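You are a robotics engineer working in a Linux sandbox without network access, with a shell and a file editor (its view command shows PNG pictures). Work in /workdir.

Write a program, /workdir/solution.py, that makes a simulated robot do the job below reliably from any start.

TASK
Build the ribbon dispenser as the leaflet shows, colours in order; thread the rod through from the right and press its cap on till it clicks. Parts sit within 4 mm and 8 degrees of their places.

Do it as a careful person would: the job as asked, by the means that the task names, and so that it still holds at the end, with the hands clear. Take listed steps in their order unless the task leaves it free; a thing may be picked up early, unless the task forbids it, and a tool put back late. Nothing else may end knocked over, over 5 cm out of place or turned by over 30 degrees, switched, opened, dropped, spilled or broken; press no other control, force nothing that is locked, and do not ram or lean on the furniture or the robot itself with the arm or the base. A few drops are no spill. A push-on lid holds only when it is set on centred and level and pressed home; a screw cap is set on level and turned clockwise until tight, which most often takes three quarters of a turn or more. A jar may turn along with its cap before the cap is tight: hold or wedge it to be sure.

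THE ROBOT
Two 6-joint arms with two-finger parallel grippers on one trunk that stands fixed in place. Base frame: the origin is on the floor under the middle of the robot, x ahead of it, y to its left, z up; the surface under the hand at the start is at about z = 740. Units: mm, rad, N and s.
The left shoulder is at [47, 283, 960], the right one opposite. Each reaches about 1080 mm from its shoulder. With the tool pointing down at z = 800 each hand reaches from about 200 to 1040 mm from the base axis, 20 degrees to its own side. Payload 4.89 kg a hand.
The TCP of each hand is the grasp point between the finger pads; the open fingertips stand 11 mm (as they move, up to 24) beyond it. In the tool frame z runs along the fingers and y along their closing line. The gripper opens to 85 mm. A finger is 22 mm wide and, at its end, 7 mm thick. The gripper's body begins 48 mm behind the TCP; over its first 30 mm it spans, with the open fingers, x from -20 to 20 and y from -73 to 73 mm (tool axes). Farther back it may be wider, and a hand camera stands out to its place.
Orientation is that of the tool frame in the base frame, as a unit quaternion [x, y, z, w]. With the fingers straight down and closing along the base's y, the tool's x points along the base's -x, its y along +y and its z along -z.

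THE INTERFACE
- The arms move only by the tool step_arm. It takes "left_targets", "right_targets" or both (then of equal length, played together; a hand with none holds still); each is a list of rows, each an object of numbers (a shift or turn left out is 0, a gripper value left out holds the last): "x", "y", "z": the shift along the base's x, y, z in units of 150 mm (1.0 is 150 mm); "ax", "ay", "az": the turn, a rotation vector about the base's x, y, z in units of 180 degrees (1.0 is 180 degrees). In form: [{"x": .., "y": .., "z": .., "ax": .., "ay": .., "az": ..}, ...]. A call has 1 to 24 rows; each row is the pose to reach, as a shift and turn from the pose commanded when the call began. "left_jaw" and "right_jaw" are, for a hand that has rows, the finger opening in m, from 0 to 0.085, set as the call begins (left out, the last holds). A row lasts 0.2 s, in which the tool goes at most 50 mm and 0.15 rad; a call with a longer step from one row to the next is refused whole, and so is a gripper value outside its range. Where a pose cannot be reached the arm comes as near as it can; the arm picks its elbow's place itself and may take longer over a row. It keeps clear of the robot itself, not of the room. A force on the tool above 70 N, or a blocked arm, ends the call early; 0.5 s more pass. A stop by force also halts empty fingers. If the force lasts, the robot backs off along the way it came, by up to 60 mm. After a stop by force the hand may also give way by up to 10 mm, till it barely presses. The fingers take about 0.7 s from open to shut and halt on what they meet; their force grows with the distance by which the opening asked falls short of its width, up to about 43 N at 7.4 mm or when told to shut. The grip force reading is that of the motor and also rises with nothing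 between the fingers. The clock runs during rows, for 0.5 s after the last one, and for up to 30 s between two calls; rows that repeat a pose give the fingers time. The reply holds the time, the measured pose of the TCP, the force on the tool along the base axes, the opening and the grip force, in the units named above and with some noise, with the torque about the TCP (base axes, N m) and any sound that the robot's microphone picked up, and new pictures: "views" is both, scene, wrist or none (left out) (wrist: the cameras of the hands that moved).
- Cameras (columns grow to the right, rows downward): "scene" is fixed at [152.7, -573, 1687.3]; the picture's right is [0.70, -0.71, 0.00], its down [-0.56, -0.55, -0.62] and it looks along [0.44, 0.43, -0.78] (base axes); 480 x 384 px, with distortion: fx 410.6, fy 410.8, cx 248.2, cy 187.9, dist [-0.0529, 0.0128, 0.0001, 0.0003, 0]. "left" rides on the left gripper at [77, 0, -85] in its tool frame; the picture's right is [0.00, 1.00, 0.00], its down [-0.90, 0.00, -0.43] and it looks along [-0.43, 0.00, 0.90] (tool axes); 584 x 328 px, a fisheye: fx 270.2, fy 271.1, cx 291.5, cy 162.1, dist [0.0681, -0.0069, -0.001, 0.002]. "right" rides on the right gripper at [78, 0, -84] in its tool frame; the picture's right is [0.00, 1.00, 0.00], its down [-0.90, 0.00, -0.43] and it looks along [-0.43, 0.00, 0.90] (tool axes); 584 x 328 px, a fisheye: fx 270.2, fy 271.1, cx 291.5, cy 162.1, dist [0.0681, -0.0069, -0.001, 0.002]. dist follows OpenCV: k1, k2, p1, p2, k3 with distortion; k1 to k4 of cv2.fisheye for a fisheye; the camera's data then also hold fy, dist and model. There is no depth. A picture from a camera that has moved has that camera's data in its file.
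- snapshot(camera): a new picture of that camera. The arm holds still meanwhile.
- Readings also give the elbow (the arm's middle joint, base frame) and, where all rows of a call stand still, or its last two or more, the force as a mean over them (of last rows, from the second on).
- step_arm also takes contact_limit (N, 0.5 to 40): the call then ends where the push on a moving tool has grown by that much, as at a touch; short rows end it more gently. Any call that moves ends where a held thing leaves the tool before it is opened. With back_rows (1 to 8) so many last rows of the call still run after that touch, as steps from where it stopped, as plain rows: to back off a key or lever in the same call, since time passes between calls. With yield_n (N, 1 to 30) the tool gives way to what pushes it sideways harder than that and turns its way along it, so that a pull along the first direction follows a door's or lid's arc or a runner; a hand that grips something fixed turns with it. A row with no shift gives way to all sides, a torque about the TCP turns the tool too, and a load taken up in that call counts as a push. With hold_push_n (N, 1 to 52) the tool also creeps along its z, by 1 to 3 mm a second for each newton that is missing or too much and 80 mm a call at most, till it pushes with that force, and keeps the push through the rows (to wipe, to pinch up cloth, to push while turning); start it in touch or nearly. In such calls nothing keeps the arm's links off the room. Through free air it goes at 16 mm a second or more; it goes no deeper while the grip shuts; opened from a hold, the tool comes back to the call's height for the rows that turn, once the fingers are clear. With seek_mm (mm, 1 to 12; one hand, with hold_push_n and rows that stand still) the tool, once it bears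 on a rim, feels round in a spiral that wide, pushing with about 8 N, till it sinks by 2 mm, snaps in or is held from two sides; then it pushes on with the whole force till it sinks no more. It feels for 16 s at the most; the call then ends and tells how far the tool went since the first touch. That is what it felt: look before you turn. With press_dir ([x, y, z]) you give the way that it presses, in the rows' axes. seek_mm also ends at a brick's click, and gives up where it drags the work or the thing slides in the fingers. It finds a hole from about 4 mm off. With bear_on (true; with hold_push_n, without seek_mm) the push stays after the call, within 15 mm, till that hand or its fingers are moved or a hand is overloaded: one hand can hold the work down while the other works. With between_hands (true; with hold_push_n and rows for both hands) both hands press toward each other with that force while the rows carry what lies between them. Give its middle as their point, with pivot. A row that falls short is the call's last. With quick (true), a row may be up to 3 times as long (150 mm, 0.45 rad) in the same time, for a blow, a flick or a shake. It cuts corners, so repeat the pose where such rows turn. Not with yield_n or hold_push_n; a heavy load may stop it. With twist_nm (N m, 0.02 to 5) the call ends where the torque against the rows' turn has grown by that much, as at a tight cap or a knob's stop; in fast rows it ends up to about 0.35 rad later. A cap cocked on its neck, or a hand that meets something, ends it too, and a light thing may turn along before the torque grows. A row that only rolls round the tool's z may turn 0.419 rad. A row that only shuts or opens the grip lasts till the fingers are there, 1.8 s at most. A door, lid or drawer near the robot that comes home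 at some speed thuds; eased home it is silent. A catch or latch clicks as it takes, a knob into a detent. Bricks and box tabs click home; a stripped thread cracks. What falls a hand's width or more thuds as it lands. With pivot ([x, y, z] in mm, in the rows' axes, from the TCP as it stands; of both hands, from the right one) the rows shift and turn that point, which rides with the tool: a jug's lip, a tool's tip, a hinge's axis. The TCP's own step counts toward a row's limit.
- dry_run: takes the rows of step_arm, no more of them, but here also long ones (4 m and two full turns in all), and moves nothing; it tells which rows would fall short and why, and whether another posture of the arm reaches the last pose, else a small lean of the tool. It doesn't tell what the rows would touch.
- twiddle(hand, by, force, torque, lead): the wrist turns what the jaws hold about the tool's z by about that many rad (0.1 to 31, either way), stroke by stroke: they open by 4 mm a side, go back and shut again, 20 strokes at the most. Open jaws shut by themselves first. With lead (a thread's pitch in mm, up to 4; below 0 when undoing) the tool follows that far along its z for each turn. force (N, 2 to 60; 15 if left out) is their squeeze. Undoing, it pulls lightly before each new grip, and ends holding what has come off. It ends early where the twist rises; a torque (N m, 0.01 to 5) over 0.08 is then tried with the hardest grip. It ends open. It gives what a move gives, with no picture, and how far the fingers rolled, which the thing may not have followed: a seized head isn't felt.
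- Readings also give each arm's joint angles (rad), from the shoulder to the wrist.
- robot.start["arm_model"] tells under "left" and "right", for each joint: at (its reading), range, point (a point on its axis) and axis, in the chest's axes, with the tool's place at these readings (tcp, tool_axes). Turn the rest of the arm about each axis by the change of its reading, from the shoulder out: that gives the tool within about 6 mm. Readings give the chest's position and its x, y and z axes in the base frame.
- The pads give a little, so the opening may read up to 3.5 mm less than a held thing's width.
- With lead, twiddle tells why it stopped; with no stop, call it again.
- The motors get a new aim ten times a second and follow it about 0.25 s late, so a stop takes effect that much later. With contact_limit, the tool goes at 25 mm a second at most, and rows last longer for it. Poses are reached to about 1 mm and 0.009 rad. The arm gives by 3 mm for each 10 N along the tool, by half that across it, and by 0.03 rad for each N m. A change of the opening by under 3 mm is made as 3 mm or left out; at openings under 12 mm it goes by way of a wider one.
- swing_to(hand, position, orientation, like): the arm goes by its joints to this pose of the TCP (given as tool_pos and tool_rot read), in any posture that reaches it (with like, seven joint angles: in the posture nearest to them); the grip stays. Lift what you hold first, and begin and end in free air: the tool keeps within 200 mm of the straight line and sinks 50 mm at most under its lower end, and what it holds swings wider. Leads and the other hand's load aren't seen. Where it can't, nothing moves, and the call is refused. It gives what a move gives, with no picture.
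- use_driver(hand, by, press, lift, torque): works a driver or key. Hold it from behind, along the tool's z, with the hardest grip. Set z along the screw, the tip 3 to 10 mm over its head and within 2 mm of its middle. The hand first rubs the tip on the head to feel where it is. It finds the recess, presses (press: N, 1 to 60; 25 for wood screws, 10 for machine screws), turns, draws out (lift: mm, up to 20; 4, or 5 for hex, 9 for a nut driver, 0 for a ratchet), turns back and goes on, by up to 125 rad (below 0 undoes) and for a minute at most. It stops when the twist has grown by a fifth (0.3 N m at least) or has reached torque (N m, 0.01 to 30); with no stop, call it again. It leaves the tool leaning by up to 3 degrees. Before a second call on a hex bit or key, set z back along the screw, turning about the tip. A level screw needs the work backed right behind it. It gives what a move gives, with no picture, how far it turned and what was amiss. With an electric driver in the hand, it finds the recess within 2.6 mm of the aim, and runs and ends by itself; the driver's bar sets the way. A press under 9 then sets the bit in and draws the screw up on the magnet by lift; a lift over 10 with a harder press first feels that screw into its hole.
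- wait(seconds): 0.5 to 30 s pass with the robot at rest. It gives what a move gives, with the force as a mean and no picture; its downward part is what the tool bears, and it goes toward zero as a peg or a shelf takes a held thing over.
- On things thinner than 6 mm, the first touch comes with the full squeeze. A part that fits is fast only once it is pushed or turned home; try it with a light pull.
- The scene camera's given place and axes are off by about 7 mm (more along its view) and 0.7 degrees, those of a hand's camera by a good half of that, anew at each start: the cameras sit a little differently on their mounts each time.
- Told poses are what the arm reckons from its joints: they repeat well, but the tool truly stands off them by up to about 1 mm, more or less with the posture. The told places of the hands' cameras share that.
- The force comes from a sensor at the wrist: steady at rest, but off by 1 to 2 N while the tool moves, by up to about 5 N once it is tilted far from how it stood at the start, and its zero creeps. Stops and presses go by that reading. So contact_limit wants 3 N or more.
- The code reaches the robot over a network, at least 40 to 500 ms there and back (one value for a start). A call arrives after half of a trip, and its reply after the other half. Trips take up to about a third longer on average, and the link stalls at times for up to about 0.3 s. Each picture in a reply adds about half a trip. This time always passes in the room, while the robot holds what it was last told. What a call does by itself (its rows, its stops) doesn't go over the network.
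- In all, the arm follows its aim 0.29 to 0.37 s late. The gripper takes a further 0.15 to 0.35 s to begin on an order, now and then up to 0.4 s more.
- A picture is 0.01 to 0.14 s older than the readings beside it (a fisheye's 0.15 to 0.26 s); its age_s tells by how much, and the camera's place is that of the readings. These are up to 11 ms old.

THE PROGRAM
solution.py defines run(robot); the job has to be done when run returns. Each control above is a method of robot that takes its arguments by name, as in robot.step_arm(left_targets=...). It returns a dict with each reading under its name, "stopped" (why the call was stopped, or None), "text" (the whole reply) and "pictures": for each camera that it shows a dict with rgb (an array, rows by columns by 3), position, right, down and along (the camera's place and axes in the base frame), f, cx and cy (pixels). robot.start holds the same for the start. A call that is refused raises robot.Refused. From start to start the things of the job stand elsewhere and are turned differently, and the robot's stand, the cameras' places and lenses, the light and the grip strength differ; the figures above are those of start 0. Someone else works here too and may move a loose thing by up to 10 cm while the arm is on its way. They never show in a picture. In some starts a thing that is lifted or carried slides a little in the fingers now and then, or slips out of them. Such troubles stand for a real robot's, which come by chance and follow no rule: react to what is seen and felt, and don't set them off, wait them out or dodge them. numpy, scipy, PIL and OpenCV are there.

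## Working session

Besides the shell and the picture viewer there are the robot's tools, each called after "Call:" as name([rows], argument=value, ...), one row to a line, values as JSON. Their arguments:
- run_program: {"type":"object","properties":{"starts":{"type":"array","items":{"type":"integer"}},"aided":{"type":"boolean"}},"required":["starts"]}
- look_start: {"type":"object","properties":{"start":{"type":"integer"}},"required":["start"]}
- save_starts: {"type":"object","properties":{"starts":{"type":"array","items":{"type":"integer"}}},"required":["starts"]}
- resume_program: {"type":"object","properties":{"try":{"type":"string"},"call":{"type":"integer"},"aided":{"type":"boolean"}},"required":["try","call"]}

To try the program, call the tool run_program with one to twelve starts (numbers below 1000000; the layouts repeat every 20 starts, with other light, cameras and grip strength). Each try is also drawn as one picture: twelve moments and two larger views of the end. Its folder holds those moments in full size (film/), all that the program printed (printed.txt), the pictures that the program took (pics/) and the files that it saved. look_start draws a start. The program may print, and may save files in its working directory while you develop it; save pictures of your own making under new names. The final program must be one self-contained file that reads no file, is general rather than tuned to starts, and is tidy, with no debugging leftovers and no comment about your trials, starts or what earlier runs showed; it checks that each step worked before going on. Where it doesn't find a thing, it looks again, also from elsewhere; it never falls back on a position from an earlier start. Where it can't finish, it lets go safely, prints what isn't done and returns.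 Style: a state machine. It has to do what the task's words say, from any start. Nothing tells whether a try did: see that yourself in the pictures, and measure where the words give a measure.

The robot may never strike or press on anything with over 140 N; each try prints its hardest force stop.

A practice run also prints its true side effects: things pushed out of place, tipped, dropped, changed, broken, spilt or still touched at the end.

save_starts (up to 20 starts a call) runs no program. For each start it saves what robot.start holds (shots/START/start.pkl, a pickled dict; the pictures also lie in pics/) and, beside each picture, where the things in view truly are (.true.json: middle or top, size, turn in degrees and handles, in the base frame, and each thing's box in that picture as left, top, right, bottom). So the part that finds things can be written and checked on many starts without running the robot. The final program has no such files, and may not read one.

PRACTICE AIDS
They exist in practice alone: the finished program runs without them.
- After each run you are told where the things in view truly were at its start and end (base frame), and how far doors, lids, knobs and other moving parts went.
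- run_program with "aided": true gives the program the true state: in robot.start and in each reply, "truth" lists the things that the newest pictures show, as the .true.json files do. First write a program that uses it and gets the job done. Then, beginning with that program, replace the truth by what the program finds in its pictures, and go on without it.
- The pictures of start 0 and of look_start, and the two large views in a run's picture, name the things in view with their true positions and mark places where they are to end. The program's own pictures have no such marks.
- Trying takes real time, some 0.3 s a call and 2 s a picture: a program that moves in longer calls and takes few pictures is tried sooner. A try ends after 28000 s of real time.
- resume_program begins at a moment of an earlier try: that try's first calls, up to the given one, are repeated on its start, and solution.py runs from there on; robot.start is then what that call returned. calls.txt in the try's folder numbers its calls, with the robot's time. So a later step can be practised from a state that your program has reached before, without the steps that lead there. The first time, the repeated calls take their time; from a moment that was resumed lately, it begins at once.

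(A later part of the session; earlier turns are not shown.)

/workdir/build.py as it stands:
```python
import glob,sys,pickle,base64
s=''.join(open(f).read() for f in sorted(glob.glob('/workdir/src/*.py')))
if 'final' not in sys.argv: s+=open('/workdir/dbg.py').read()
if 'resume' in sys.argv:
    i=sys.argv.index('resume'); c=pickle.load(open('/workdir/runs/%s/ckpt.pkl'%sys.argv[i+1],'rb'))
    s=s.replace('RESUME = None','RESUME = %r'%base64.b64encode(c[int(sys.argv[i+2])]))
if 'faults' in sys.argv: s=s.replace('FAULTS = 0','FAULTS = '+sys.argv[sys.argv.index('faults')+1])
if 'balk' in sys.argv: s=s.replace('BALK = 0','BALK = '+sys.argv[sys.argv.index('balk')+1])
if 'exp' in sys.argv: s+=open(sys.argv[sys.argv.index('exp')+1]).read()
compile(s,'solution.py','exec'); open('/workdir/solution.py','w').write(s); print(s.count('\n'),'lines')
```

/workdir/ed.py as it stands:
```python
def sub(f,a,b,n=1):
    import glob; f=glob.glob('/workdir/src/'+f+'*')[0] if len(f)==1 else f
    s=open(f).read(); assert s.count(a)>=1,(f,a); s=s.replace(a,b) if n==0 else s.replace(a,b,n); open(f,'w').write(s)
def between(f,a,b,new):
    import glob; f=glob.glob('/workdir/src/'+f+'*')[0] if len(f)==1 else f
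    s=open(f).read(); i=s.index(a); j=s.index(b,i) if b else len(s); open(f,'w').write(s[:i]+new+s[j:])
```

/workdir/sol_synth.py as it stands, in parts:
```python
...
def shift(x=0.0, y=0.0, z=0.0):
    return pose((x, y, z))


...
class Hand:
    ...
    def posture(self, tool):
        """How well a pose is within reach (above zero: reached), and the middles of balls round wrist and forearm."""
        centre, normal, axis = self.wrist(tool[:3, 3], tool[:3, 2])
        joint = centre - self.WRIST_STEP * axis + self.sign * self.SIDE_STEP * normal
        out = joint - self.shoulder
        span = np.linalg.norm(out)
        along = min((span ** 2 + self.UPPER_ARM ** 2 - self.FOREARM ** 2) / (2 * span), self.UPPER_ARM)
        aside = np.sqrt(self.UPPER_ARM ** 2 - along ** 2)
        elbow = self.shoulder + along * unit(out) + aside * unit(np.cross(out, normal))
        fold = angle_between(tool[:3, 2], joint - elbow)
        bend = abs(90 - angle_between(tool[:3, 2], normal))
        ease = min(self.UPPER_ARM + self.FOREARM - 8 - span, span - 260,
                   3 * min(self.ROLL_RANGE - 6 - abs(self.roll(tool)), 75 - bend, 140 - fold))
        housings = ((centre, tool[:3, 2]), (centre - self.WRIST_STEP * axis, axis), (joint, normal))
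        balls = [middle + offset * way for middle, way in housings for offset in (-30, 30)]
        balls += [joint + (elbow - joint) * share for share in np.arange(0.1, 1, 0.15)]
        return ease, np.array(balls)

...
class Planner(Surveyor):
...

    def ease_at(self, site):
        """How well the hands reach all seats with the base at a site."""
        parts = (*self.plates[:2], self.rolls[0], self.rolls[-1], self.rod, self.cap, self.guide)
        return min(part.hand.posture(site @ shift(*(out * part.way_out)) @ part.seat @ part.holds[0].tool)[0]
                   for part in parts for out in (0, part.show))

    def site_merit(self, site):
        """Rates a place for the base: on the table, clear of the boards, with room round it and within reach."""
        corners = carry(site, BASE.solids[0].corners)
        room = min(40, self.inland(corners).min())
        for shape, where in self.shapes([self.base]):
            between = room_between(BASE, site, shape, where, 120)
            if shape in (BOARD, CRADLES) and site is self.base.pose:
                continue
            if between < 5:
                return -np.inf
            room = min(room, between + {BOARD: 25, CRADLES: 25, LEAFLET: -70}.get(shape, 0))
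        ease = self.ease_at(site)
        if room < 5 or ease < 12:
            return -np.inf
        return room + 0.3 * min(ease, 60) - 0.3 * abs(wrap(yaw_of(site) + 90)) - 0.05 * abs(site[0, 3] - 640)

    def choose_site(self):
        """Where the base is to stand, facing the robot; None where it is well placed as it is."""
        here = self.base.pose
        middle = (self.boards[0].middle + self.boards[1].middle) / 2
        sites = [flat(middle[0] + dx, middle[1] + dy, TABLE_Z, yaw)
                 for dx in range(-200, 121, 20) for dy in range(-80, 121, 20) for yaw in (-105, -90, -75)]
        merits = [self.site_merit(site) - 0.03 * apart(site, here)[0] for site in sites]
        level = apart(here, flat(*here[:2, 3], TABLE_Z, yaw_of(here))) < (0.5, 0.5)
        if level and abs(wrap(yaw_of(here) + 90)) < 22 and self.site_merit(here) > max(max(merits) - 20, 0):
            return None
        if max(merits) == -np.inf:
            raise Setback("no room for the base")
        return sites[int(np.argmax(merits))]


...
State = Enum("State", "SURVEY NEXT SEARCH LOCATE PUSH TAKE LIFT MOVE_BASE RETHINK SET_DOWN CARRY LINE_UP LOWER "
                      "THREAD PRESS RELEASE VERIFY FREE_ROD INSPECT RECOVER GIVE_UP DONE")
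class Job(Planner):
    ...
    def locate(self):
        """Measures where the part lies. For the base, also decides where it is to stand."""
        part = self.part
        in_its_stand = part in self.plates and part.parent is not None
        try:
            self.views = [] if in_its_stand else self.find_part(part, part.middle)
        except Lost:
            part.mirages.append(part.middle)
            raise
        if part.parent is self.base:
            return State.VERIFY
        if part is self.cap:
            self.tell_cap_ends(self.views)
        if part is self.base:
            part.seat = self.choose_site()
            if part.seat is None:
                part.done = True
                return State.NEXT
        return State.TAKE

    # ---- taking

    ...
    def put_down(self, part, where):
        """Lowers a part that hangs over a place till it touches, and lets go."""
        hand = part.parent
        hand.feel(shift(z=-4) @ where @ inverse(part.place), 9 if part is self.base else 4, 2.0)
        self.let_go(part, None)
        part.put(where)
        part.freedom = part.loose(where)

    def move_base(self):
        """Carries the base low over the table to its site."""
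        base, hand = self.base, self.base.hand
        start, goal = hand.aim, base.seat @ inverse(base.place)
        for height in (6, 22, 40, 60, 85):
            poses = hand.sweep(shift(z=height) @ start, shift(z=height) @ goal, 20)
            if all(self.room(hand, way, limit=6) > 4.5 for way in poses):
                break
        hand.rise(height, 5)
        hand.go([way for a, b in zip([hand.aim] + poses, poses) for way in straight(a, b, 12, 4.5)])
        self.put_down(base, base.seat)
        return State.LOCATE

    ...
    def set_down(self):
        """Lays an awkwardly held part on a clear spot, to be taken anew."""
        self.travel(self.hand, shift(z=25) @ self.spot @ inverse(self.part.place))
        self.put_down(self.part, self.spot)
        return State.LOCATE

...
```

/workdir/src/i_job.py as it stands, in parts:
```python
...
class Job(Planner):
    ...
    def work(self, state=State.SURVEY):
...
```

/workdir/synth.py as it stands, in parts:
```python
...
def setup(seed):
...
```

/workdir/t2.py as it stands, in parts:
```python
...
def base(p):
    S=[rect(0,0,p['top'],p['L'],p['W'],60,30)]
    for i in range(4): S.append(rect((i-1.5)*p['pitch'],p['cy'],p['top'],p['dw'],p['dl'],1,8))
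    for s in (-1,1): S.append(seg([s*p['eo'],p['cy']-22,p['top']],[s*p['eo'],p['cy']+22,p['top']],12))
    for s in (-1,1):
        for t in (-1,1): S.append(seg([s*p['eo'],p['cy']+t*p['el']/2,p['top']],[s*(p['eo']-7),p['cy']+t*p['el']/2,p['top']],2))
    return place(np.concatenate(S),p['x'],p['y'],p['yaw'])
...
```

Call:
run_program(starts=[2], aided=true)

```text
start 2: the program ran to its end; ended at 29 s after 17 calls; force stops 0; side effects: none; picture: runs/029_start2/film.png
truly, at the start (base frame, mm): dispenser base middle [797.0, 42.0, 758.0], turned -39.0 degrees; end plate middle [734.0, 401.0, 776.0], turned -81.0 degrees; end plate middle [743.0, 340.0, 776.0], turned -81.0 degrees; plywood divider middle [813.0, 413.0, 773.0], turned -81.0 degrees; plywood divider middle [821.0, 359.0, 773.0], turned -81.0 degrees; plywood divider middle [829.0, 306.0, 773.0], turned -81.0 degrees; plywood divider middle [838.0, 253.0, 773.0], turned -81.0 degrees; taped ribbon roll middle [829.0, -386.0, 762.0], turned 143.0 degrees; taped ribbon roll middle [736.0, -216.0, 766.0], turned -89.0 degrees; taped ribbon roll middle [915.0, -358.0, 752.0], turned 11.0 degrees; taped ribbon roll middle [738.0, -306.0, 766.0], turned -89.0 degrees; taped ribbon roll middle [610.0, 77.0, 752.0], turned 127.0 degrees; headed rod middle [650.0, -264.0, 768.0], turned -92.0 degrees; ribbon guide middle [551.0, 270.0, 753.0], turned 83.0 degrees; rod cap middle [762.0, 301.0, 764.0], turned 90.0 degrees; ribbon board middle [752.0, -260.0, 755.0], turned -89.0 degrees
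truly, at the end (base frame, mm): dispenser base middle [797.0, 42.0, 758.0], turned -39.0 degrees; end plate middle [734.0, 401.0, 776.0], turned -81.0 degrees; end plate middle [743.0, 340.0, 776.0], turned -81.0 degrees; plywood divider middle [813.0, 413.0, 773.0], turned -81.0 degrees; plywood divider middle [821.0, 359.0, 773.0], turned -81.0 degrees; plywood divider middle [829.0, 306.0, 773.0], turned -81.0 degrees; plywood divider middle [838.0, 253.0, 773.0], turned -81.0 degrees; taped ribbon roll middle [829.0, -386.0, 762.0], turned 143.0 degrees; taped ribbon roll middle [736.0, -216.0, 766.0], turned -89.0 degrees; taped ribbon roll middle [915.0, -358.0, 752.0], turned 11.0 degrees; taped ribbon roll middle [738.0, -306.0, 766.0], turned -89.0 degrees; taped ribbon roll middle [610.0, 77.0, 752.0], turned 127.0 degrees; headed rod middle [650.0, -264.0, 768.0], turned -92.0 degrees; ribbon guide middle [551.0, 270.0, 753.0], turned 83.0 degrees; rod cap middle [762.0, 301.0, 764.0], turned 90.0 degrees; ribbon board middle [752.0, -260.0, 755.0], turned -89.0 degrees
470 ease 244 (np.float64(0.3681663289732875), np.float64(0.14279552712796018)) [-0.372, 0.312, 0.0, 2.546, 2.793, 0.962, -1.684] 4.5
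450 ease 223 (np.float64(0.7590179255803239), np.float64(0.36813010899083526)) [-0.393, 0.278, 0.0, 2.599, 2.789, 0.963, -1.71] 9.4
430 ease 202 (np.float64(0.6862785904035072), np.float64(0.2670287905216212)) [-0.419, 0.244, 0.0, 2.653, 2.796, 0.967, -1.742] 14.4
415 ease 174 (np.float64(0.5733900902527707), np.float64(0.17418477697902424)) [-0.405, 0.243, 0.0, 2.73, 2.936, 0.962, -1.635] 19.3
400 ease 158 (np.float64(0.385366277064349), np.float64(0.13057868357081442)) [-0.391, 0.236, 0.0, 2.77, 2.978, 0.962, -1.623] 24.2
385 ease 142 the right arm did not get through (fell short) (np.float64(30.806466291696527), np.float64(0.13057868357081442)) .375, 0.019, 0.0, 2.789, 2.791, 0.962, -1.604]
right_elbow: [70.0, -417.0, 1385.1]
right hand out of reach, approached as far as the arm can: row 3 (row 3: the arm would meet the robot's body; short by 31.0 mm and 0.0 rad)
right joints allow a turn about the tool's z of: [4.538, -1.396]
chest position: [0.0, -0.1, 960.0]
chest axes: [[1.0, 0.0001, 0.0001], [-0.0001, 1.0, 0.0], [-0.0001, 0.0, 1.0]]
```

```bash
cd /workdir; cat > p.py <<'E'
from ed import *
sub('e','span - 260,','span - 180,')
between('h','''    def ease_at''','''    def site_merit''','''    def ease_at(self, site, cost=0):
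        """How well the hands reach all seats with the base at a site, with holds up to some cost."""
        def ease(part, hold):
            tools = (site @ shift(*(out * part.way_out)) @ part.seat @ hold.tool for out in (0, part.show))
            return min(part.hand.posture(tool)[0] for tool in tools)

        parts = (*self.plates[:2], self.rolls[0], self.rolls[-1], self.rod, self.cap, self.guide)
        return min(max(ease(part, hold) for hold in part.holds if hold.cost <= cost) for part in parts)

''')
sub('h','''        if room < 5 or ease < 12:
            return -np.inf
''','''        if room < 5 or ease < 12 and self.ease_at(site, 8) < 20:
            return -np.inf
        room -= 30 * (ease < 12)
''')
E
python p.py; python build.py; cp solution.py sol_synth.py; (python synth.py 44 79 14 57 > v/o0.txt & python synth.py 53 108 123 99 > v/o1.txt; wait); cat v/o0.txt v/o1.txt
```

```text
2422 lines
Still running in the background as job /tmp/bash_jobs.1000/74fe69403f62 (pid 13263).
```

```bash
cd /workdir; cat v/o0.txt v/o1.txt
```

```text
53 (526, -150) FAIL 214 cpu 95 plan: none, up [0. 0. 1.] [ 722. -174. 758.] | #18 PUSH base | plan: none, up [0. 0. 1.] [ 765. -160. 758.] | #29 PUSH base | plan: none, up [0. 0. 1.] [ 785. -154. 758.] | #40 PUSH base
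108 (376, 100) OK 276 cpu 30 
123 (376, 50) OK 281 cpu 29 
99 (576, 0) OK 301 cpu 170 #131 SET_DOWN white roll
```

```bash
cd /workdir; pkill -f synth.py; cat > p.py <<'E'
from ed import *
sub('h','''    def choose_site(self):''','''    def base_hand(self):
        """The hand that best reaches the base, both where it stands and at its site."""
        def ease(hand):
            return max(min(hand.posture(where @ hold.tool)[0] for where in (self.base.pose, self.base.seat))
                       for hold in self.base.holds)

        return self.left if ease(self.left) > min(30, ease(self.right)) else self.right

    def choose_site(self):''')
sub('i','''                part.done = True
                return State.NEXT
        return State.TAKE
''','''                part.done = True
                return State.NEXT
            part.hand = self.base_hand()
        return State.TAKE
''')
E
python p.py; python build.py; cp solution.py sol_synth.py; (timeout 400 python synth.py 44 79 > v/o0.txt & timeout 400 python synth.py 53 14 57 > v/o1.txt; wait); cat v/o0.txt v/o1.txt
```

```text
2431 lines
```

```bash
cd /workdir; cat > t72.py <<'E'
import sys,synth,faulthandler
faulthandler.dump_traceback_later(100,exit=True)
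ns,job,robot,rec,info=synth.setup(int(sys.argv[1])); job.work(ns['State'].NEXT)
E
(python -u t72.py 44 2>&1 | grep -v '^     f' | tail -32 > v/o0.txt & python -u t72.py 53 2>&1 | grep -v '^     f' | tail -32 > v/o1.txt; wait); cat v/o0.txt v/o1.txt
```

```text
#272 TAKE base
#276 MOVE_BASE base
#281 LOCATE base
#284 TAKE base
#288 MOVE_BASE base
#293 LOCATE base
#296 TAKE base
#300 MOVE_BASE base
#305 LOCATE base
#308 TAKE base
#312 MOVE_BASE base
#317 LOCATE base
#320 TAKE base
#324 MOVE_BASE base
#329 LOCATE base
#332 TAKE base
#336 MOVE_BASE base
#341 LOCATE base
Timeout (0:01:40)!
Thread 0x00007f0869c9f780 (most recent call first):
  File "solution.py", line 966 in posture
  File "solution.py", line 1908 in <genexpr>
  File "solution.py", line 1908 in ease
  File "solution.py", line 1911 in <genexpr>
  File "solution.py", line 1911 in <genexpr>
  File "solution.py", line 1911 in ease_at
  File "solution.py", line 1925 in site_merit
  File "solution.py", line 1944 in choose_site
  File "solution.py", line 2047 in locate
  File "solution.py", line 2372 in outer
  File "solution.py", line 1978 in work
  File "/workdir/t72.py", line 3 in <module>
#282 LOCATE base
#285 TAKE base
#289 MOVE_BASE base
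#294 LOCATE base
#297 TAKE base
#301 MOVE_BASE base
#306 LOCATE base
#309 TAKE base
#313 MOVE_BASE base
#318 LOCATE base
#321 TAKE base
#325 MOVE_BASE base
#330 LOCATE base
#333 TAKE base
#337 MOVE_BASE base
#342 LOCATE base
#345 TAKE base
#349 MOVE_BASE base
#354 LOCATE base
#357 TAKE base
#361 MOVE_BASE base
#366 LOCATE base
Timeout (0:01:40)!
Thread 0x00007fd6446a6780 (most recent call first):
  File "solution.py", line 215 in distance
  File "solution.py", line 225 in room_between
  File "solution.py", line 1918 in site_merit
  File "solution.py", line 1944 in choose_site
  File "solution.py", line 2047 in locate
  File "solution.py", line 2372 in outer
  File "solution.py", line 1978 in work
  File "/workdir/t72.py", line 3 in <module>
```

```bash
cd /workdir; cat > p.py <<'E'
from ed import *
sub('h','self.site_merit(here) > max(max(merits) - 20, 0):','self.site_merit(here) > max(merits) - 20:')
sub('i','''        self.put_down(base, base.seat)
        return State.LOCATE''','''        self.put_down(base, base.seat)
        return State.NEXT''')
sub('i','''        self.put_down(self.part, self.spot)
        return State.LOCATE''','''        self.put_down(self.part, self.spot)
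        return State.NEXT''')
E
python p.py; python build.py; cp solution.py sol_synth.py; (timeout 400 python synth.py 44 79 > v/o0.txt & timeout 400 python synth.py 53 14 57 > v/o1.txt; wait); cat v/o0.txt v/o1.txt
```

```text
2431 lines
44 (526, -150) OK 280 cpu 31 
79 (376, 100) OK 281 cpu 33 
53 (526, -150) OK 282 cpu 30 
14 (376, 50) OK 282 cpu 29 
57 (376, 50) OK 280 cpu 28 
```

```bash
cd /workdir
seq 0 19 | xargs -P2 -I{} sh -c 'python mock.py {} 2>&1 | grep -v turning: | tail -4 | cut -c1-150'
```

```text
#269 INSPECT  | The dispenser is built.
0 calls 272 pics 97 clock 730 cpu 26
survey: guide off by 14 
#28 TAKE base | plan: hold 1 left merit 25 up [0. 0. 1.] spot None
#287 INSPECT  | The dispenser is built.
1 calls 290 pics 101 clock 779 cpu 29
#167 TAKE red roll | plan: hold 2 right merit 14 up [0. 0. 1.] spot None
#282 INSPECT  | The dispenser is built.
2 calls 285 pics 101 clock 755 cpu 28
#288 INSPECT  | The dispenser is built.
3 calls 291 pics 101 clock 787 cpu 31
survey: guide off by 12 
#288 INSPECT  | The dispenser is built.
4 calls 291 pics 101 clock 793 cpu 31
#171 TAKE red roll | plan: hold 1 right merit 17 up [0. 0. 1.] spot None
#286 INSPECT  | The dispenser is built.
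5 calls 289 pics 101 clock 772 cpu 27
survey: base off by 14 
#28 TAKE base | plan: hold 1 left merit 27 up [0. 0. 1.] spot None
#283 INSPECT  | The dispenser is built.
6 calls 286 pics 101 clock 768 cpu 28
#128 TAKE white roll | plan: hold 2 right merit 13 up [0. 0. 1.] spot None
#285 INSPECT  | The dispenser is built.
7 calls 288 pics 101 clock 777 cpu 30
#270 INSPECT  | The dispenser is built.
8 calls 273 pics 97 clock 728 cpu 25
survey: base off by 21 
#289 INSPECT  | The dispenser is built.
9 calls 292 pics 101 clock 784 cpu 28
#273 TAKE guide | plan: hold 1 left merit 16 up [0. 0. 1.] spot None
#288 INSPECT  | The dispenser is built.
10 calls 292 pics 100 clock 797 cpu 33
#286 INSPECT  | The dispenser is built.
11 calls 289 pics 101 clock 777 cpu 27
#271 TAKE guide | plan: hold 4 right merit 0 up [0. 1. 0.] spot [630. 145. 754.]
#301 INSPECT  | The dispenser is built.
12 calls 304 pics 105 clock 831 cpu 28
#286 INSPECT  | The dispenser is built.
13 calls 289 pics 101 clock 785 cpu 27
survey: base off by 17 
survey: guide off by 15 
#287 INSPECT  | The dispenser is built.
14 calls 290 pics 101 clock 783 cpu 31
#286 INSPECT  | The dispenser is built.
15 calls 289 pics 101 clock 789 cpu 30
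survey: base off by 15 
#28 TAKE base | plan: hold 1 left merit 27 up [0. 0. 1.] spot None
#285 INSPECT  | The dispenser is built.
16 calls 288 pics 101 clock 776 cpu 28
#28 TAKE base | plan: hold 1 left merit 27 up [0. 0. 1.] spot None
#285 INSPECT  | The dispenser is built.
17 calls 288 pics 101 clock 783 cpu 28
#289 INSPECT  | The dispenser is built.
18 calls 292 pics 101 clock 795 cpu 28
#28 TAKE base | plan: hold 1 left merit 27 up [0. 0. 1.] spot None
#284 INSPECT  | The dispenser is built.
19 calls 287 pics 101 clock 774 cpu 26
```

```bash
cd /workdir; python build.py faults .3 balk .12; grep -n '^FAULTS\|^BALK' solution.py | cut -c1-60; (nohup python synth.py $(seq 200 330) > v/synth2.txt 2>&1 &)
```

```text
2431 lines
2376:FAULTS = .3; FIRST = [1, 1, 1, 7, 7, 12]
2412:BALK = .12; _BALKED = {}; _watch = Surveyor.watch
```

Call:
run_program(starts=[91,92,93,94,95,96,97,98,99,101,104,106], aided=true)

```text
start 91: the program ran to its end; ended at 1366 s after 471 calls; force stops 0; side effects: none; picture: runs/030_start91/film.png
truly, at the start (base frame, mm): dispenser base middle [718.0, -3.0, 758.0], turned 89.0 degrees; end plate middle [677.0, 349.0, 776.0], turned -93.0 degrees; end plate middle [674.0, 289.0, 776.0], turned -93.0 degrees; plywood divider middle [757.0, 345.0, 773.0], turned -93.0 degrees; plywood divider middle [754.0, 291.0, 773.0], turned -93.0 degrees; plywood divider middle [751.0, 237.0, 773.0], turned -93.0 degrees; plywood divider middle [748.0, 184.0, 773.0], turned -93.0 degrees; taped ribbon roll middle [662.0, -495.0, 752.0], turned -45.0 degrees; taped ribbon roll middle [660.0, -286.0, 766.0], turned -104.0 degrees; taped ribbon roll middle [746.0, -389.0, 766.0], turned -6.0 degrees; taped ribbon roll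 middle [637.0, -374.0, 766.0], turned -104.0 degrees; taped ribbon roll middle [558.0, -64.0, 752.0], turned -5.0 degrees; headed rod middle [564.0, -310.0, 768.0], turned -106.0 degrees; ribbon guide middle [550.0, 326.0, 767.0], turned 84.0 degrees; rod cap middle [655.0, 257.0, 764.0], turned 52.0 degrees; divider board middle [668.0, 269.0, 747.0], turned -93.0 degrees
truly, at the end (base frame, mm): dispenser base middle [685.0, 6.0, 758.0], turned -90.0 degrees; end plate middle [693.0, 88.0, 784.0], turned -90.0 degrees; end plate middle [692.0, -76.0, 784.0], turned -90.0 degrees; plywood divider middle [692.0, -42.0, 781.0], turned -90.0 degrees; plywood divider middle [693.0, -10.0, 781.0], turned -90.0 degrees; taped ribbon roll middle [694.0, 69.0, 790.0], turned 180.0 degrees; taped ribbon roll middle [692.0, 37.0, 790.0], turned 0.0 degrees; taped ribbon roll middle [693.0, 6.0, 790.0], turned 180.0 degrees; taped ribbon roll middle [693.0, -26.0, 790.0], turned 0.0 degrees; taped ribbon roll middle [692.0, -57.0, 790.0], turned 0.0 degrees; headed rod middle [692.0, 2.0, 789.0], turned 0.0 degrees; ribbon guide middle [643.0, 6.0, 775.0], turned 90.0 degrees; rod cap middle [692.0, 102.0, 789.0], turned -180.0 degrees; ribbon board middle [663.0, -334.0, 755.0], turned -104.0 degrees; satin petal box middle [560.0, -705.0, 755.0], turned -91.0 degrees; hair clip box middle [660.0, -705.0, 756.0], turned -90.0 degrees
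t.
END calls 471 real 1719 cpu 153 clock 1365.5
                                                                                                                                                                                                                                                                                                                                                                                                                                                                                                                                                                                                                                                                                                                                                                                                                                                                                                                                                                                                                                                                                                                                                                                                                                                                                                                                                                                                                                                                                                                                                                                                                                                                                                                                                                                                                                                                                                                                                                                                                                                                                                                                                                                                                                                                                                                                                                                                                                                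                                                                                                  .

start 92: the program ran to its end; ended at 1529 s after 620 calls; force stops 0; side effects: none; picture: runs/030_start92/film.png
truly, at the start (base frame, mm): dispenser base middle [629.0, -96.0, 758.0], turned -76.0 degrees; end plate middle [606.0, 245.0, 776.0], turned -89.0 degrees; end plate middle [607.0, 184.0, 776.0], turned -89.0 degrees; plywood divider middle [686.0, 246.0, 773.0], turned -89.0 degrees; plywood divider middle [687.0, 192.0, 773.0], turned -89.0 degrees; plywood divider middle [687.0, 138.0, 773.0], turned -89.0 degrees; plywood divider middle [688.0, 84.0, 773.0], turned -89.0 degrees; taped ribbon roll middle [413.0, -467.0, 752.0], turned -138.0 degrees; taped ribbon roll middle [550.0, -350.0, 766.0], turned -32.0 degrees; taped ribbon roll middle [659.0, -583.0, 752.0], turned -61.0 degrees; taped ribbon roll middle [627.0, -457.0, 766.0], turned -52.0 degrees; taped ribbon roll middle [640.0, -264.0, 760.0], turned 98.0 degrees; headed rod middle [478.0, -405.0, 768.0], turned -93.0 degrees; ribbon guide middle [431.0, 160.0, 748.0], turned -101.0 degrees; rod cap middle [550.0, 196.0, 764.0], turned -126.0 degrees; divider board middle [602.0, 164.0, 747.0], turned -89.0 degrees
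truly, at the end (base frame, mm): dispenser base middle [629.0, -96.0, 758.0], turned -76.0 degrees; end plate middle [618.0, -15.0, 784.0], turned -76.0 degrees; end plate middle [656.0, -174.0, 784.0], turned -76.0 degrees; plywood divider middle [648.0, -141.0, 781.0], turned -76.0 degrees; plywood divider middle [641.0, -110.0, 781.0], turned -76.0 degrees; taped ribbon roll middle [622.0, -34.0, 790.0], turned 13.0 degrees; taped ribbon roll middle [630.0, -63.0, 790.0], turned 14.0 degrees; taped ribbon roll middle [637.0, -94.0, 790.0], turned -166.0 degrees; taped ribbon roll middle [644.0, -125.0, 790.0], turned 14.0 degrees; taped ribbon roll middle [651.0, -156.0, 790.0], turned -166.0 degrees; headed rod middle [638.0, -98.0, 789.0], turned 11.0 degrees; ribbon guide middle [588.0, -106.0, 775.0], turned -76.0 degrees; rod cap middle [615.0, -2.0, 790.0], turned -167.0 degrees; ribbon board middle [580.0, -404.0, 755.0], turned -90.0 degrees; satin petal box middle [460.0, -805.0, 755.0], turned -91.0 degrees; hair clip box middle [560.0, -805.0, 756.0], turned -90.0 degrees
t.
END calls 620 real 2176 cpu 225 clock 1528.7
                                                                                                                                                                                                                                                                                                                                                                                                                                                                                                                                                                                                                                                                                                                                                                                                                                                                                                                                                                                                                                                                                                                                                                                                                                                                                              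                                                                                                                                                                                                                                                                                                                                                                                                                                                                                                                                                                                                                                                                                                                                                                                                                                                                                                                                                                                                                                                                                                                                                                                                                                                    .

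start 93: the program ran to its end; ended at 1499 s after 558 calls; force stops 0; side effects: none; picture: runs/030_start93/film.png
truly, at the start (base frame, mm): dispenser base middle [564.0, -153.0, 758.0], turned 50.0 degrees; end plate middle [620.0, 237.0, 776.0], turned -84.0 degrees; end plate middle [626.0, 177.0, 776.0], turned -84.0 degrees; plywood divider middle [700.0, 245.0, 773.0], turned -84.0 degrees; plywood divider middle [705.0, 192.0, 773.0], turned -84.0 degrees; plywood divider middle [711.0, 138.0, 773.0], turned -84.0 degrees; plywood divider middle [716.0, 84.0, 773.0], turned -84.0 degrees; taped ribbon roll middle [646.0, -541.0, 762.0], turned 87.0 degrees; taped ribbon roll middle [526.0, -389.0, 766.0], turned -2.0 degrees; taped ribbon roll middle [713.0, -377.0, 763.0], turned -16.0 degrees; taped ribbon roll middle [562.0, -460.0, 766.0], turned -88.0 degrees; taped ribbon roll middle [759.0, -266.0, 752.0], turned 167.0 degrees; headed rod middle [473.0, -421.0, 768.0], turned -90.0 degrees; ribbon guide middle [712.0, 303.0, 753.0], turned -167.0 degrees; rod cap middle [634.0, 97.0, 764.0], turned -84.0 degrees; divider board middle [623.0, 156.0, 747.0], turned -84.0 degrees
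truly, at the end (base frame, mm): dispenser base middle [639.0, -89.0, 758.0], turned -90.0 degrees; end plate middle [647.0, -8.0, 784.0], turned -90.0 degrees; end plate middle [647.0, -171.0, 784.0], turned -90.0 degrees; plywood divider middle [647.0, -137.0, 781.0], turned -90.0 degrees; plywood divider middle [647.0, -105.0, 781.0], turned -90.0 degrees; taped ribbon roll middle [648.0, -25.0, 790.0], turned -180.0 degrees; taped ribbon roll middle [647.0, -56.0, 790.0], turned 0.0 degrees; taped ribbon roll middle [646.0, -89.0, 790.0], turned -180.0 degrees; taped ribbon roll middle [648.0, -121.0, 790.0], turned 0.0 degrees; taped ribbon roll middle [647.0, -151.0, 790.0], turned -180.0 degrees; headed rod middle [647.0, -92.0, 789.0], turned -90.0 degrees; ribbon guide middle [597.0, -89.0, 775.0], turned -90.0 degrees; rod cap middle [647.0, 7.0, 789.0], turned -180.0 degrees; ribbon board middle [575.0, -415.0, 755.0], turned -88.0 degrees; satin petal box middle [460.0, -805.0, 755.0], turned -91.0 degrees; hair clip box middle [560.0, -805.0, 756.0], turned -90.0 degrees
t.
END calls 558 real 1931 cpu 140 clock 1498.7
                                                                                                                                                                                                                                                                                                                                                                                                                                                                                                                                                                                                                                                                                                                                                                                                                                                                                                                                                                                                                                                                                                                                                                                                                                                                                                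                                                                                                                                                                                                                                                                                                                                                                                                                                                                                                                                                                                                                                                                                                                                                                                                                                                                                                                                                                                                                                                                                                                                                                                                                                                  .

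start 94: the program ran to its end; ended at 1142 s after 429 calls; force stops 0; side effects: none; picture: runs/030_start94/film.png
truly, at the start (base frame, mm): dispenser base middle [708.0, -90.0, 758.0], turned -143.0 degrees; end plate middle [688.0, 312.0, 776.0], turned -95.0 degrees; end plate middle [682.0, 251.0, 776.0], turned -95.0 degrees; plywood divider middle [767.0, 305.0, 773.0], turned -95.0 degrees; plywood divider middle [763.0, 251.0, 773.0], turned -95.0 degrees; plywood divider middle [758.0, 197.0, 773.0], turned -95.0 degrees; plywood divider middle [753.0, 143.0, 773.0], turned -95.0 degrees; taped ribbon roll middle [655.0, -518.0, 759.0], turned 145.0 degrees; taped ribbon roll middle [674.0, -309.0, 766.0], turned 170.0 degrees; taped ribbon roll middle [775.0, -482.0, 766.0], turned 135.0 degrees; taped ribbon roll middle [675.0, -420.0, 766.0], turned -105.0 degrees; taped ribbon roll middle [761.0, -314.0, 766.0], turned 107.0 degrees; headed rod middle [602.0, -356.0, 768.0], turned -107.0 degrees; ribbon guide middle [599.0, 190.0, 767.0], turned 75.0 degrees; rod cap middle [676.0, 171.0, 764.0], turned -95.0 degrees; divider board middle [676.0, 231.0, 747.0], turned -95.0 degrees
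truly, at the end (base frame, mm): dispenser base middle [648.0, -75.0, 758.0], turned -90.0 degrees; end plate middle [656.0, 7.0, 784.0], turned -90.0 degrees; end plate middle [656.0, -157.0, 784.0], turned -90.0 degrees; plywood divider middle [656.0, -124.0, 781.0], turned -90.0 degrees; plywood divider middle [656.0, -92.0, 781.0], turned -90.0 degrees; plywood divider middle [656.0, -59.0, 781.0], turned -90.0 degrees; plywood divider middle [656.0, -27.0, 781.0], turned -90.0 degrees; taped ribbon roll middle [655.0, -11.0, 790.0], turned -180.0 degrees; taped ribbon roll middle [655.0, -43.0, 790.0], turned 180.0 degrees; taped ribbon roll middle [655.0, -74.0, 790.0], turned 0.0 degrees; taped ribbon roll middle [656.0, -107.0, 790.0], turned 0.0 degrees; taped ribbon roll middle [656.0, -139.0, 790.0], turned -180.0 degrees; headed rod middle [655.0, -78.0, 789.0], turned -129.0 degrees; ribbon guide middle [606.0, -76.0, 775.0], turned 90.0 degrees; rod cap middle [656.0, 21.0, 789.0], turned 0.0 degrees; ribbon board middle [701.0, -381.0, 755.0], turned -105.0 degrees
t.
END calls 429 real 1408 cpu 129 clock 1142.1
                                                                                                                                                                                                                                                                                                                                                                                                                                                                                                                                                                                                                                                                                                                                                                                                                                                                                                                                                                                                                                                                                                                                                                                                                                                                                                    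                                                                                                                                                                                                                                                                                                                                                                                                                                                                                                                                                                                                                                                                                                                                                                                                                                                                                                                                                                                                                                                                                                                                                                                                                                              .

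start 95: the program ran to its end; ended at 2511 s after 818 calls; force stops 0; side effects: none; picture: runs/030_start95/film.png
truly, at the start (base frame, mm): dispenser base middle [555.0, -75.0, 758.0], turned 103.0 degrees; end plate middle [616.0, 306.0, 776.0], turned -82.0 degrees; end plate middle [624.0, 245.0, 776.0], turned -82.0 degrees; plywood divider middle [695.0, 317.0, 773.0], turned -82.0 degrees; plywood divider middle [702.0, 263.0, 773.0], turned -82.0 degrees; plywood divider middle [710.0, 210.0, 773.0], turned -82.0 degrees; plywood divider middle [717.0, 156.0, 773.0], turned -82.0 degrees; taped ribbon roll middle [735.0, -502.0, 764.0], turned -150.0 degrees; taped ribbon roll middle [598.0, -332.0, 766.0], turned -92.0 degrees; taped ribbon roll middle [731.0, -393.0, 766.0], turned 19.0 degrees; taped ribbon roll middle [579.0, -421.0, 766.0], turned -115.0 degrees; taped ribbon roll middle [728.0, -258.0, 764.0], turned -14.0 degrees; headed rod middle [509.0, -375.0, 768.0], turned -90.0 degrees; ribbon guide middle [625.0, 66.0, 753.0], turned 179.0 degrees; rod cap middle [579.0, 181.0, 764.0], turned 79.0 degrees; divider board middle [622.0, 225.0, 747.0], turned -82.0 degrees
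truly, at the end (base frame, mm): dispenser base middle [596.0, -95.0, 758.0], turned -90.0 degrees; end plate middle [604.0, -13.0, 784.0], turned -90.0 degrees; end plate middle [605.0, -177.0, 784.0], turned -90.0 degrees; plywood divider middle [605.0, -143.0, 781.0], turned -90.0 degrees; plywood divider middle [605.0, -111.0, 781.0], turned -90.0 degrees; plywood divider middle [604.0, -79.0, 781.0], turned -91.0 degrees; taped ribbon roll middle [604.0, -30.0, 790.0], turned -180.0 degrees; taped ribbon roll middle [604.0, -63.0, 790.0], turned 0.0 degrees; taped ribbon roll middle [605.0, -95.0, 790.0], turned 0.0 degrees; taped ribbon roll middle [605.0, -127.0, 790.0], turned 0.0 degrees; taped ribbon roll middle [604.0, -157.0, 790.0], turned -180.0 degrees; headed rod middle [604.0, -98.0, 789.0], turned 0.0 degrees; ribbon guide middle [554.0, -95.0, 775.0], turned -90.0 degrees; rod cap middle [604.0, 1.0, 789.0], turned -180.0 degrees; ribbon board middle [611.0, -377.0, 755.0], turned -92.0 degrees; satin petal box middle [460.0, -755.0, 755.0], turned -91.0 degrees
.
END calls 818 real 4706 cpu 1171 clock 2511.3
                                                                                                                                                                                                                                                                                                                                                                                                                                                                                                                                                                                                                                                                                                                                                                                                                                                                                                                                                                                                                                                                                                                                                                                                                                                                                                   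                                                                                                                                                                                                                                                                                                                                                                                                                                                                                                                                                                                                                                                                                                                                                                                                                                                                                                                                                                                                                                                                                                                                                                                                                                               .

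start 96: the program ran to its end; ended at 1124 s after 377 calls; force stops 0; side effects: none; picture: runs/030_start96/film.png
truly, at the start (base frame, mm): dispenser base middle [700.0, -23.0, 758.0], turned 153.0 degrees; end plate middle [631.0, 372.0, 776.0], turned -90.0 degrees; end plate middle [631.0, 311.0, 776.0], turned -90.0 degrees; plywood divider middle [711.0, 373.0, 773.0], turned -90.0 degrees; plywood divider middle [711.0, 319.0, 773.0], turned -90.0 degrees; plywood divider middle [712.0, 265.0, 773.0], turned -90.0 degrees; plywood divider middle [712.0, 211.0, 773.0], turned -90.0 degrees; taped ribbon roll middle [741.0, -416.0, 752.0], turned 114.0 degrees; taped ribbon roll middle [615.0, -215.0, 766.0], turned -90.0 degrees; taped ribbon roll middle [740.0, -181.0, 766.0], turned -150.0 degrees; taped ribbon roll middle [615.0, -305.0, 766.0], turned -90.0 degrees; taped ribbon roll middle [459.0, -347.0, 752.0], turned -70.0 degrees; headed rod middle [528.0, -262.0, 768.0], turned -92.0 degrees; ribbon guide middle [813.0, 360.0, 753.0], turned -73.0 degrees; rod cap middle [617.0, 270.0, 764.0], turned -33.0 degrees; ribbon board middle [630.0, -260.0, 755.0], turned -90.0 degrees
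truly, at the end (base frame, mm): dispenser base middle [649.0, 35.0, 758.0], turned -90.0 degrees; end plate middle [656.0, 117.0, 784.0], turned -90.0 degrees; end plate middle [656.0, -47.0, 784.0], turned -90.0 degrees; plywood divider middle [670.0, -22.0, 789.0], turned -93.0 degrees; plywood divider middle [657.0, 19.0, 781.0], turned -90.0 degrees; plywood divider middle [657.0, 50.0, 781.0], turned -90.0 degrees; plywood divider middle [656.0, 83.0, 781.0], turned -90.0 degrees; taped ribbon roll middle [741.0, -416.0, 752.0], turned 114.0 degrees; taped ribbon roll middle [615.0, -215.0, 766.0], turned -90.0 degrees; taped ribbon roll middle [740.0, -181.0, 766.0], turned -150.0 degrees; taped ribbon roll middle [615.0, -305.0, 766.0], turned -90.0 degrees; taped ribbon roll middle [459.0, -347.0, 752.0], turned -70.0 degrees; headed rod middle [528.0, -262.0, 768.0], turned -92.0 degrees; ribbon guide middle [813.0, 360.0, 753.0], turned -73.0 degrees; rod cap middle [617.0, 270.0, 764.0], turned -33.0 degrees; satin petal box middle [510.0, -655.0, 755.0], turned -91.0 degrees
de
END calls 377 real 1641 cpu 208 clock 1124.0
                                                                                                                                                                                                                                                                                                                                                                                                                                                                                                                                                                                                                                                                                                                                                                                                                                                                                                                                                                                                                                                                                                                                                                                                                                                                                            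                                                                                                                                                                                                                                                                                                                                                                                                                                                                                                                                                                                                                                                                                                                                                                                                                                                                                                                                                                                                                                                                                                                                                                                                                                                      .

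start 97: the program ran to its end; ended at 1291 s after 294 calls; force stops 0; side effects: none; picture: runs/030_start97/film.png
truly, at the start (base frame, mm): dispenser base middle [598.0, -80.0, 758.0], turned 133.0 degrees; end plate middle [656.0, 312.0, 776.0], turned -99.0 degrees; end plate middle [646.0, 252.0, 776.0], turned -99.0 degrees; plywood divider middle [735.0, 300.0, 773.0], turned -99.0 degrees; plywood divider middle [727.0, 246.0, 773.0], turned -99.0 degrees; plywood divider middle [718.0, 193.0, 773.0], turned -99.0 degrees; plywood divider middle [710.0, 140.0, 773.0], turned -99.0 degrees; taped ribbon roll middle [585.0, -504.0, 759.0], turned -159.0 degrees; taped ribbon roll middle [646.0, -325.0, 766.0], turned -102.0 degrees; taped ribbon roll middle [714.0, -493.0, 766.0], turned 1.0 degrees; taped ribbon roll middle [627.0, -413.0, 766.0], turned -102.0 degrees; taped ribbon roll middle [734.0, -380.0, 766.0], turned -14.0 degrees; headed rod middle [551.0, -352.0, 768.0], turned -103.0 degrees; ribbon guide middle [546.0, 285.0, 767.0], turned -135.0 degrees; rod cap middle [634.0, 173.0, 764.0], turned -99.0 degrees; divider board middle [638.0, 233.0, 747.0], turned -99.0 degrees
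truly, at the end (base frame, mm): dispenser base middle [625.0, -90.0, 758.0], turned -90.0 degrees; end plate middle [632.0, -8.0, 784.0], turned -90.0 degrees; end plate middle [633.0, -172.0, 784.0], turned -90.0 degrees; plywood divider middle [735.0, 300.0, 773.0], turned -99.0 degrees; plywood divider middle [755.0, 420.0, 769.0], turned -90.0 degrees; plywood divider middle [632.0, -74.0, 781.0], turned -90.0 degrees; plywood divider middle [632.0, -42.0, 781.0], turned -90.0 degrees; taped ribbon roll middle [585.0, -504.0, 759.0], turned -159.0 degrees; taped ribbon roll middle [646.0, -325.0, 766.0], turned -102.0 degrees; taped ribbon roll middle [714.0, -493.0, 766.0], turned 1.0 degrees; taped ribbon roll middle [627.0, -413.0, 766.0], turned -102.0 degrees; taped ribbon roll middle [734.0, -380.0, 766.0], turned -14.0 degrees; headed rod middle [551.0, -352.0, 768.0], turned -103.0 degrees; ribbon guide middle [546.0, 285.0, 767.0], turned -135.0 degrees; rod cap middle [634.0, 173.0, 764.0], turned -99.0 degrees; ribbon board middle [651.0, -372.0, 755.0], turned -102.0 degrees
e
END calls 294 real 4046 cpu 1158 clock 1290.8
                                                                                                                                                                                                                                                                                                                                                                                                                                                                                                                                                                                                                                                                                                                                                                                                                                                                                                                                                                                                                                                                                                                                                                                                                                                                                        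                                                                                                                                                                                                                                                                                                                                                                                                                                                                                                                                                                                                                                                                                                                                                                                                                                                                                                                                                                                                                                                                                                                                                                                                                                                          .

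start 98: the program ran to its end; ended at 2215 s after 676 calls; force stops 0; side effects: none; picture: runs/030_start98/film.png
truly, at the start (base frame, mm): dispenser base middle [797.0, -67.0, 758.0], turned 52.0 degrees; end plate middle [737.0, 275.0, 776.0], turned -96.0 degrees; end plate middle [731.0, 215.0, 776.0], turned -96.0 degrees; plywood divider middle [817.0, 267.0, 773.0], turned -96.0 degrees; plywood divider middle [811.0, 214.0, 773.0], turned -96.0 degrees; plywood divider middle [806.0, 160.0, 773.0], turned -96.0 degrees; plywood divider middle [801.0, 106.0, 773.0], turned -96.0 degrees; taped ribbon roll middle [907.0, -275.0, 752.0], turned 121.0 degrees; taped ribbon roll middle [699.0, -309.0, 766.0], turned -90.0 degrees; taped ribbon roll middle [628.0, -92.0, 752.0], turned 110.0 degrees; taped ribbon roll middle [699.0, -399.0, 766.0], turned -90.0 degrees; taped ribbon roll middle [713.0, -515.0, 752.0], turned -3.0 degrees; headed rod middle [612.0, -356.0, 768.0], turned -94.0 degrees; ribbon guide middle [757.0, 337.0, 761.0], turned -23.0 degrees; rod cap middle [761.0, 162.0, 764.0], turned 166.0 degrees; ribbon board middle [714.0, -354.0, 755.0], turned -90.0 degrees
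truly, at the end (base frame, mm): dispenser base middle [739.0, -40.0, 758.0], turned -90.0 degrees; end plate middle [747.0, 42.0, 784.0], turned -90.0 degrees; end plate middle [747.0, -122.0, 784.0], turned -90.0 degrees; plywood divider middle [747.0, -87.0, 781.0], turned -90.0 degrees; plywood divider middle [747.0, -55.0, 781.0], turned -90.0 degrees; taped ribbon roll middle [747.0, 24.0, 790.0], turned 0.0 degrees; taped ribbon roll middle [747.0, -7.0, 790.0], turned 0.0 degrees; taped ribbon roll middle [747.0, -39.0, 790.0], turned 0.0 degrees; taped ribbon roll middle [747.0, -70.0, 790.0], turned -180.0 degrees; taped ribbon roll middle [748.0, -102.0, 790.0], turned -180.0 degrees; headed rod middle [747.0, -43.0, 789.0], turned -90.0 degrees; ribbon guide middle [697.0, -39.0, 775.0], turned -90.0 degrees; rod cap middle [747.0, 57.0, 789.0], turned 0.0 degrees; ribbon board middle [714.0, -354.0, 755.0], turned -90.0 degrees; satin petal box middle [610.0, -755.0, 755.0], turned -91.0 degrees; hair clip box middle [710.0, -755.0, 756.0], turned -90.0 degrees
t.
END calls 676 real 3932 cpu 754 clock 2214.5
                                                                                                                                                                                                                                                                                                                                                                                                                                                                                                                                                                                                                                                                                                                                                                                                                                                                                                                                                                                                                                                                                                                                                                                                                                                                                                          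                                                                                                                                                                                                                                                                                                                                                                                                                                                                                                                                                                                                                                                                                                                                                                                                                                                                                                                                                                                                                                                                                                                                                                                                                                        .

start 99: the program ran to its end; ended at 1442 s after 535 calls; force stops 0; side effects: none; picture: runs/030_start99/film.png
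truly, at the start (base frame, mm): dispenser base middle [704.0, 48.0, 758.0], turned -180.0 degrees; end plate middle [627.0, 374.0, 776.0], turned -94.0 degrees; end plate middle [622.0, 313.0, 776.0], turned -94.0 degrees; plywood divider middle [707.0, 368.0, 773.0], turned -94.0 degrees; plywood divider middle [703.0, 314.0, 773.0], turned -94.0 degrees; plywood divider middle [698.0, 260.0, 773.0], turned -94.0 degrees; plywood divider middle [694.0, 206.0, 773.0], turned -94.0 degrees; taped ribbon roll middle [604.0, -64.0, 752.0], turned 127.0 degrees; taped ribbon roll middle [595.0, -214.0, 766.0], turned -102.0 degrees; taped ribbon roll middle [561.0, -402.0, 752.0], turned -11.0 degrees; taped ribbon roll middle [575.0, -302.0, 766.0], turned -102.0 degrees; taped ribbon roll middle [771.0, -196.0, 760.0], turned 77.0 degrees; headed rod middle [500.0, -241.0, 768.0], turned -105.0 degrees; ribbon guide middle [527.0, 274.0, 767.0], turned -116.0 degrees; rod cap middle [617.0, 280.0, 764.0], turned -170.0 degrees; ribbon board middle [600.0, -261.0, 755.0], turned -102.0 degrees
truly, at the end (base frame, mm): dispenser base middle [708.0, 55.0, 758.0], turned -90.0 degrees; end plate middle [715.0, 138.0, 784.0], turned -90.0 degrees; end plate middle [716.0, -27.0, 784.0], turned -90.0 degrees; plywood divider middle [716.0, 8.0, 781.0], turned -90.0 degrees; plywood divider middle [716.0, 39.0, 781.0], turned -90.0 degrees; taped ribbon roll middle [715.0, 119.0, 790.0], turned 0.0 degrees; taped ribbon roll middle [714.0, 88.0, 790.0], turned 0.0 degrees; taped ribbon roll middle [716.0, 55.0, 790.0], turned 0.0 degrees; taped ribbon roll middle [715.0, 24.0, 790.0], turned 0.0 degrees; taped ribbon roll middle [715.0, -7.0, 790.0], turned 0.0 degrees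; headed rod middle [715.0, 52.0, 789.0], turned -179.0 degrees; ribbon guide middle [665.0, 55.0, 775.0], turned -90.0 degrees; rod cap middle [714.0, 152.0, 789.0], turned 0.0 degrees; satin petal box middle [510.0, -655.0, 755.0], turned -91.0 degrees; hair clip box middle [610.0, -655.0, 756.0], turned -90.0 degrees; divider board middle [616.0, 294.0, 747.0], turned -94.0 degrees
t.
END calls 535 real 1638 cpu 154 clock 1441.7
                                                                                                                                                                                                                                                                                                                                                                                                                                                                                                                                                                                                                                                                                                                                                                                                                                                                                                                                                                                                                                                                                                                                                                                                                                                                                                                                                                                                                                                                                                                                                                                                                                                                                                                                                                                                                                                                                                                                                                                                                                            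                                                                                                                                                                                                                                                                                                                                                                                                                                                                                                      .

start 101: the program ran to its end; ended at 1394 s after 294 calls; force stops 0; side effects: none; picture: runs/030_start101/film.png
truly, at the start (base frame, mm): dispenser base middle [705.0, -74.0, 758.0], turned -176.0 degrees; end plate middle [760.0, 321.0, 776.0], turned -109.0 degrees; end plate middle [740.0, 264.0, 776.0], turned -109.0 degrees; plywood divider middle [836.0, 295.0, 773.0], turned -109.0 degrees; plywood divider middle [818.0, 244.0, 773.0], turned -109.0 degrees; plywood divider middle [800.0, 193.0, 773.0], turned -109.0 degrees; plywood divider middle [782.0, 142.0, 773.0], turned -109.0 degrees; taped ribbon roll middle [704.0, -483.0, 752.0], turned -168.0 degrees; taped ribbon roll middle [662.0, -251.0, 766.0], turned -89.0 degrees; taped ribbon roll middle [835.0, -429.0, 752.0], turned 127.0 degrees; taped ribbon roll middle [664.0, -341.0, 766.0], turned -89.0 degrees; taped ribbon roll middle [831.0, -192.0, 760.0], turned 140.0 degrees; headed rod middle [576.0, -300.0, 768.0], turned -92.0 degrees; ribbon guide middle [589.0, 211.0, 767.0], turned -73.0 degrees; rod cap middle [713.0, 188.0, 764.0], turned -110.0 degrees; ribbon board middle [678.0, -296.0, 755.0], turned -89.0 degrees
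truly, at the end (base frame, mm): dispenser base middle [643.0, -45.0, 758.0], turned -90.0 degrees; end plate middle [651.0, 37.0, 784.0], turned -90.0 degrees; end plate middle [652.0, -127.0, 784.0], turned -90.0 degrees; plywood divider middle [836.0, 295.0, 773.0], turned -109.0 degrees; plywood divider middle [818.0, 244.0, 773.0], turned -109.0 degrees; plywood divider middle [800.0, 193.0, 773.0], turned -109.0 degrees; plywood divider middle [729.0, 421.0, 769.0], turned -90.0 degrees; taped ribbon roll middle [704.0, -483.0, 752.0], turned -168.0 degrees; taped ribbon roll middle [662.0, -251.0, 766.0], turned -89.0 degrees; taped ribbon roll middle [835.0, -429.0, 752.0], turned 127.0 degrees; taped ribbon roll middle [664.0, -341.0, 766.0], turned -89.0 degrees; taped ribbon roll middle [831.0, -192.0, 760.0], turned 140.0 degrees; headed rod middle [576.0, -300.0, 768.0], turned -92.0 degrees; ribbon guide middle [589.0, 211.0, 767.0], turned -73.0 degrees; rod cap middle [713.0, 188.0, 764.0], turned -110.0 degrees; satin petal box middle [560.0, -705.0, 755.0], turned -91.0 degrees
e
END calls 294 real 4160 cpu 1236 clock 1393.8
                                                                                                                                                                                                                                                                                                                                                                                                                                                                                                                                                                                                                                                                                                                                                                                                                                                                                                                                                                                                                                                                                                                                                                                                                                                                                    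                                                                                                                                                                                                                                                                                                                                                                                                                                                                                                                                                                                                                                                                                                                                                                                                                                                                                                                                                                                                                                                                                                                                                                                                                                                              .

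start 104: the program ran to its end; ended at 1279 s after 314 calls; force stops 0; side effects: none; picture: runs/030_start104/film.png
truly, at the start (base frame, mm): dispenser base middle [694.0, -156.0, 758.0], turned -86.0 degrees; end plate middle [741.0, 256.0, 776.0], turned -94.0 degrees; end plate middle [736.0, 195.0, 776.0], turned -94.0 degrees; plywood divider middle [820.0, 251.0, 773.0], turned -94.0 degrees; plywood divider middle [817.0, 197.0, 773.0], turned -94.0 degrees; plywood divider middle [813.0, 143.0, 773.0], turned -94.0 degrees; plywood divider middle [810.0, 89.0, 773.0], turned -94.0 degrees; taped ribbon roll middle [863.0, -449.0, 766.0], turned 134.0 degrees; taped ribbon roll middle [732.0, -355.0, 766.0], turned -92.0 degrees; taped ribbon roll middle [903.0, -325.0, 760.0], turned -130.0 degrees; taped ribbon roll middle [697.0, -460.0, 766.0], turned -176.0 degrees; taped ribbon roll middle [857.0, -43.0, 752.0], turned 80.0 degrees; headed rod middle [644.0, -399.0, 768.0], turned -93.0 degrees; ribbon guide middle [589.0, 198.0, 765.0], turned 56.0 degrees; rod cap middle [766.0, 138.0, 764.0], turned -159.0 degrees; ribbon board middle [746.0, -401.0, 755.0], turned -92.0 degrees
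truly, at the end (base frame, mm): dispenser base middle [639.0, -93.0, 758.0], turned -90.0 degrees; end plate middle [646.0, -11.0, 784.0], turned -90.0 degrees; end plate middle [647.0, -175.0, 784.0], turned -90.0 degrees; plywood divider middle [820.0, 251.0, 773.0], turned -94.0 degrees; plywood divider middle [817.0, 197.0, 773.0], turned -94.0 degrees; plywood divider middle [994.0, 153.0, 742.0], turned -179.0 degrees; plywood divider middle [647.0, -45.0, 781.0], turned -90.0 degrees; taped ribbon roll middle [863.0, -449.0, 766.0], turned 134.0 degrees; taped ribbon roll middle [732.0, -355.0, 766.0], turned -92.0 degrees; taped ribbon roll middle [903.0, -325.0, 760.0], turned -130.0 degrees; taped ribbon roll middle [697.0, -460.0, 766.0], turned -176.0 degrees; taped ribbon roll middle [857.0, -43.0, 752.0], turned 80.0 degrees; headed rod middle [644.0, -399.0, 768.0], turned -93.0 degrees; ribbon guide middle [589.0, 198.0, 765.0], turned 56.0 degrees; rod cap middle [766.0, 138.0, 764.0], turned -159.0 degrees; ribbon board middle [746.0, -401.0, 755.0], turned -92.0 degrees
e
END calls 314 real 3840 cpu 1056 clock 1279.4
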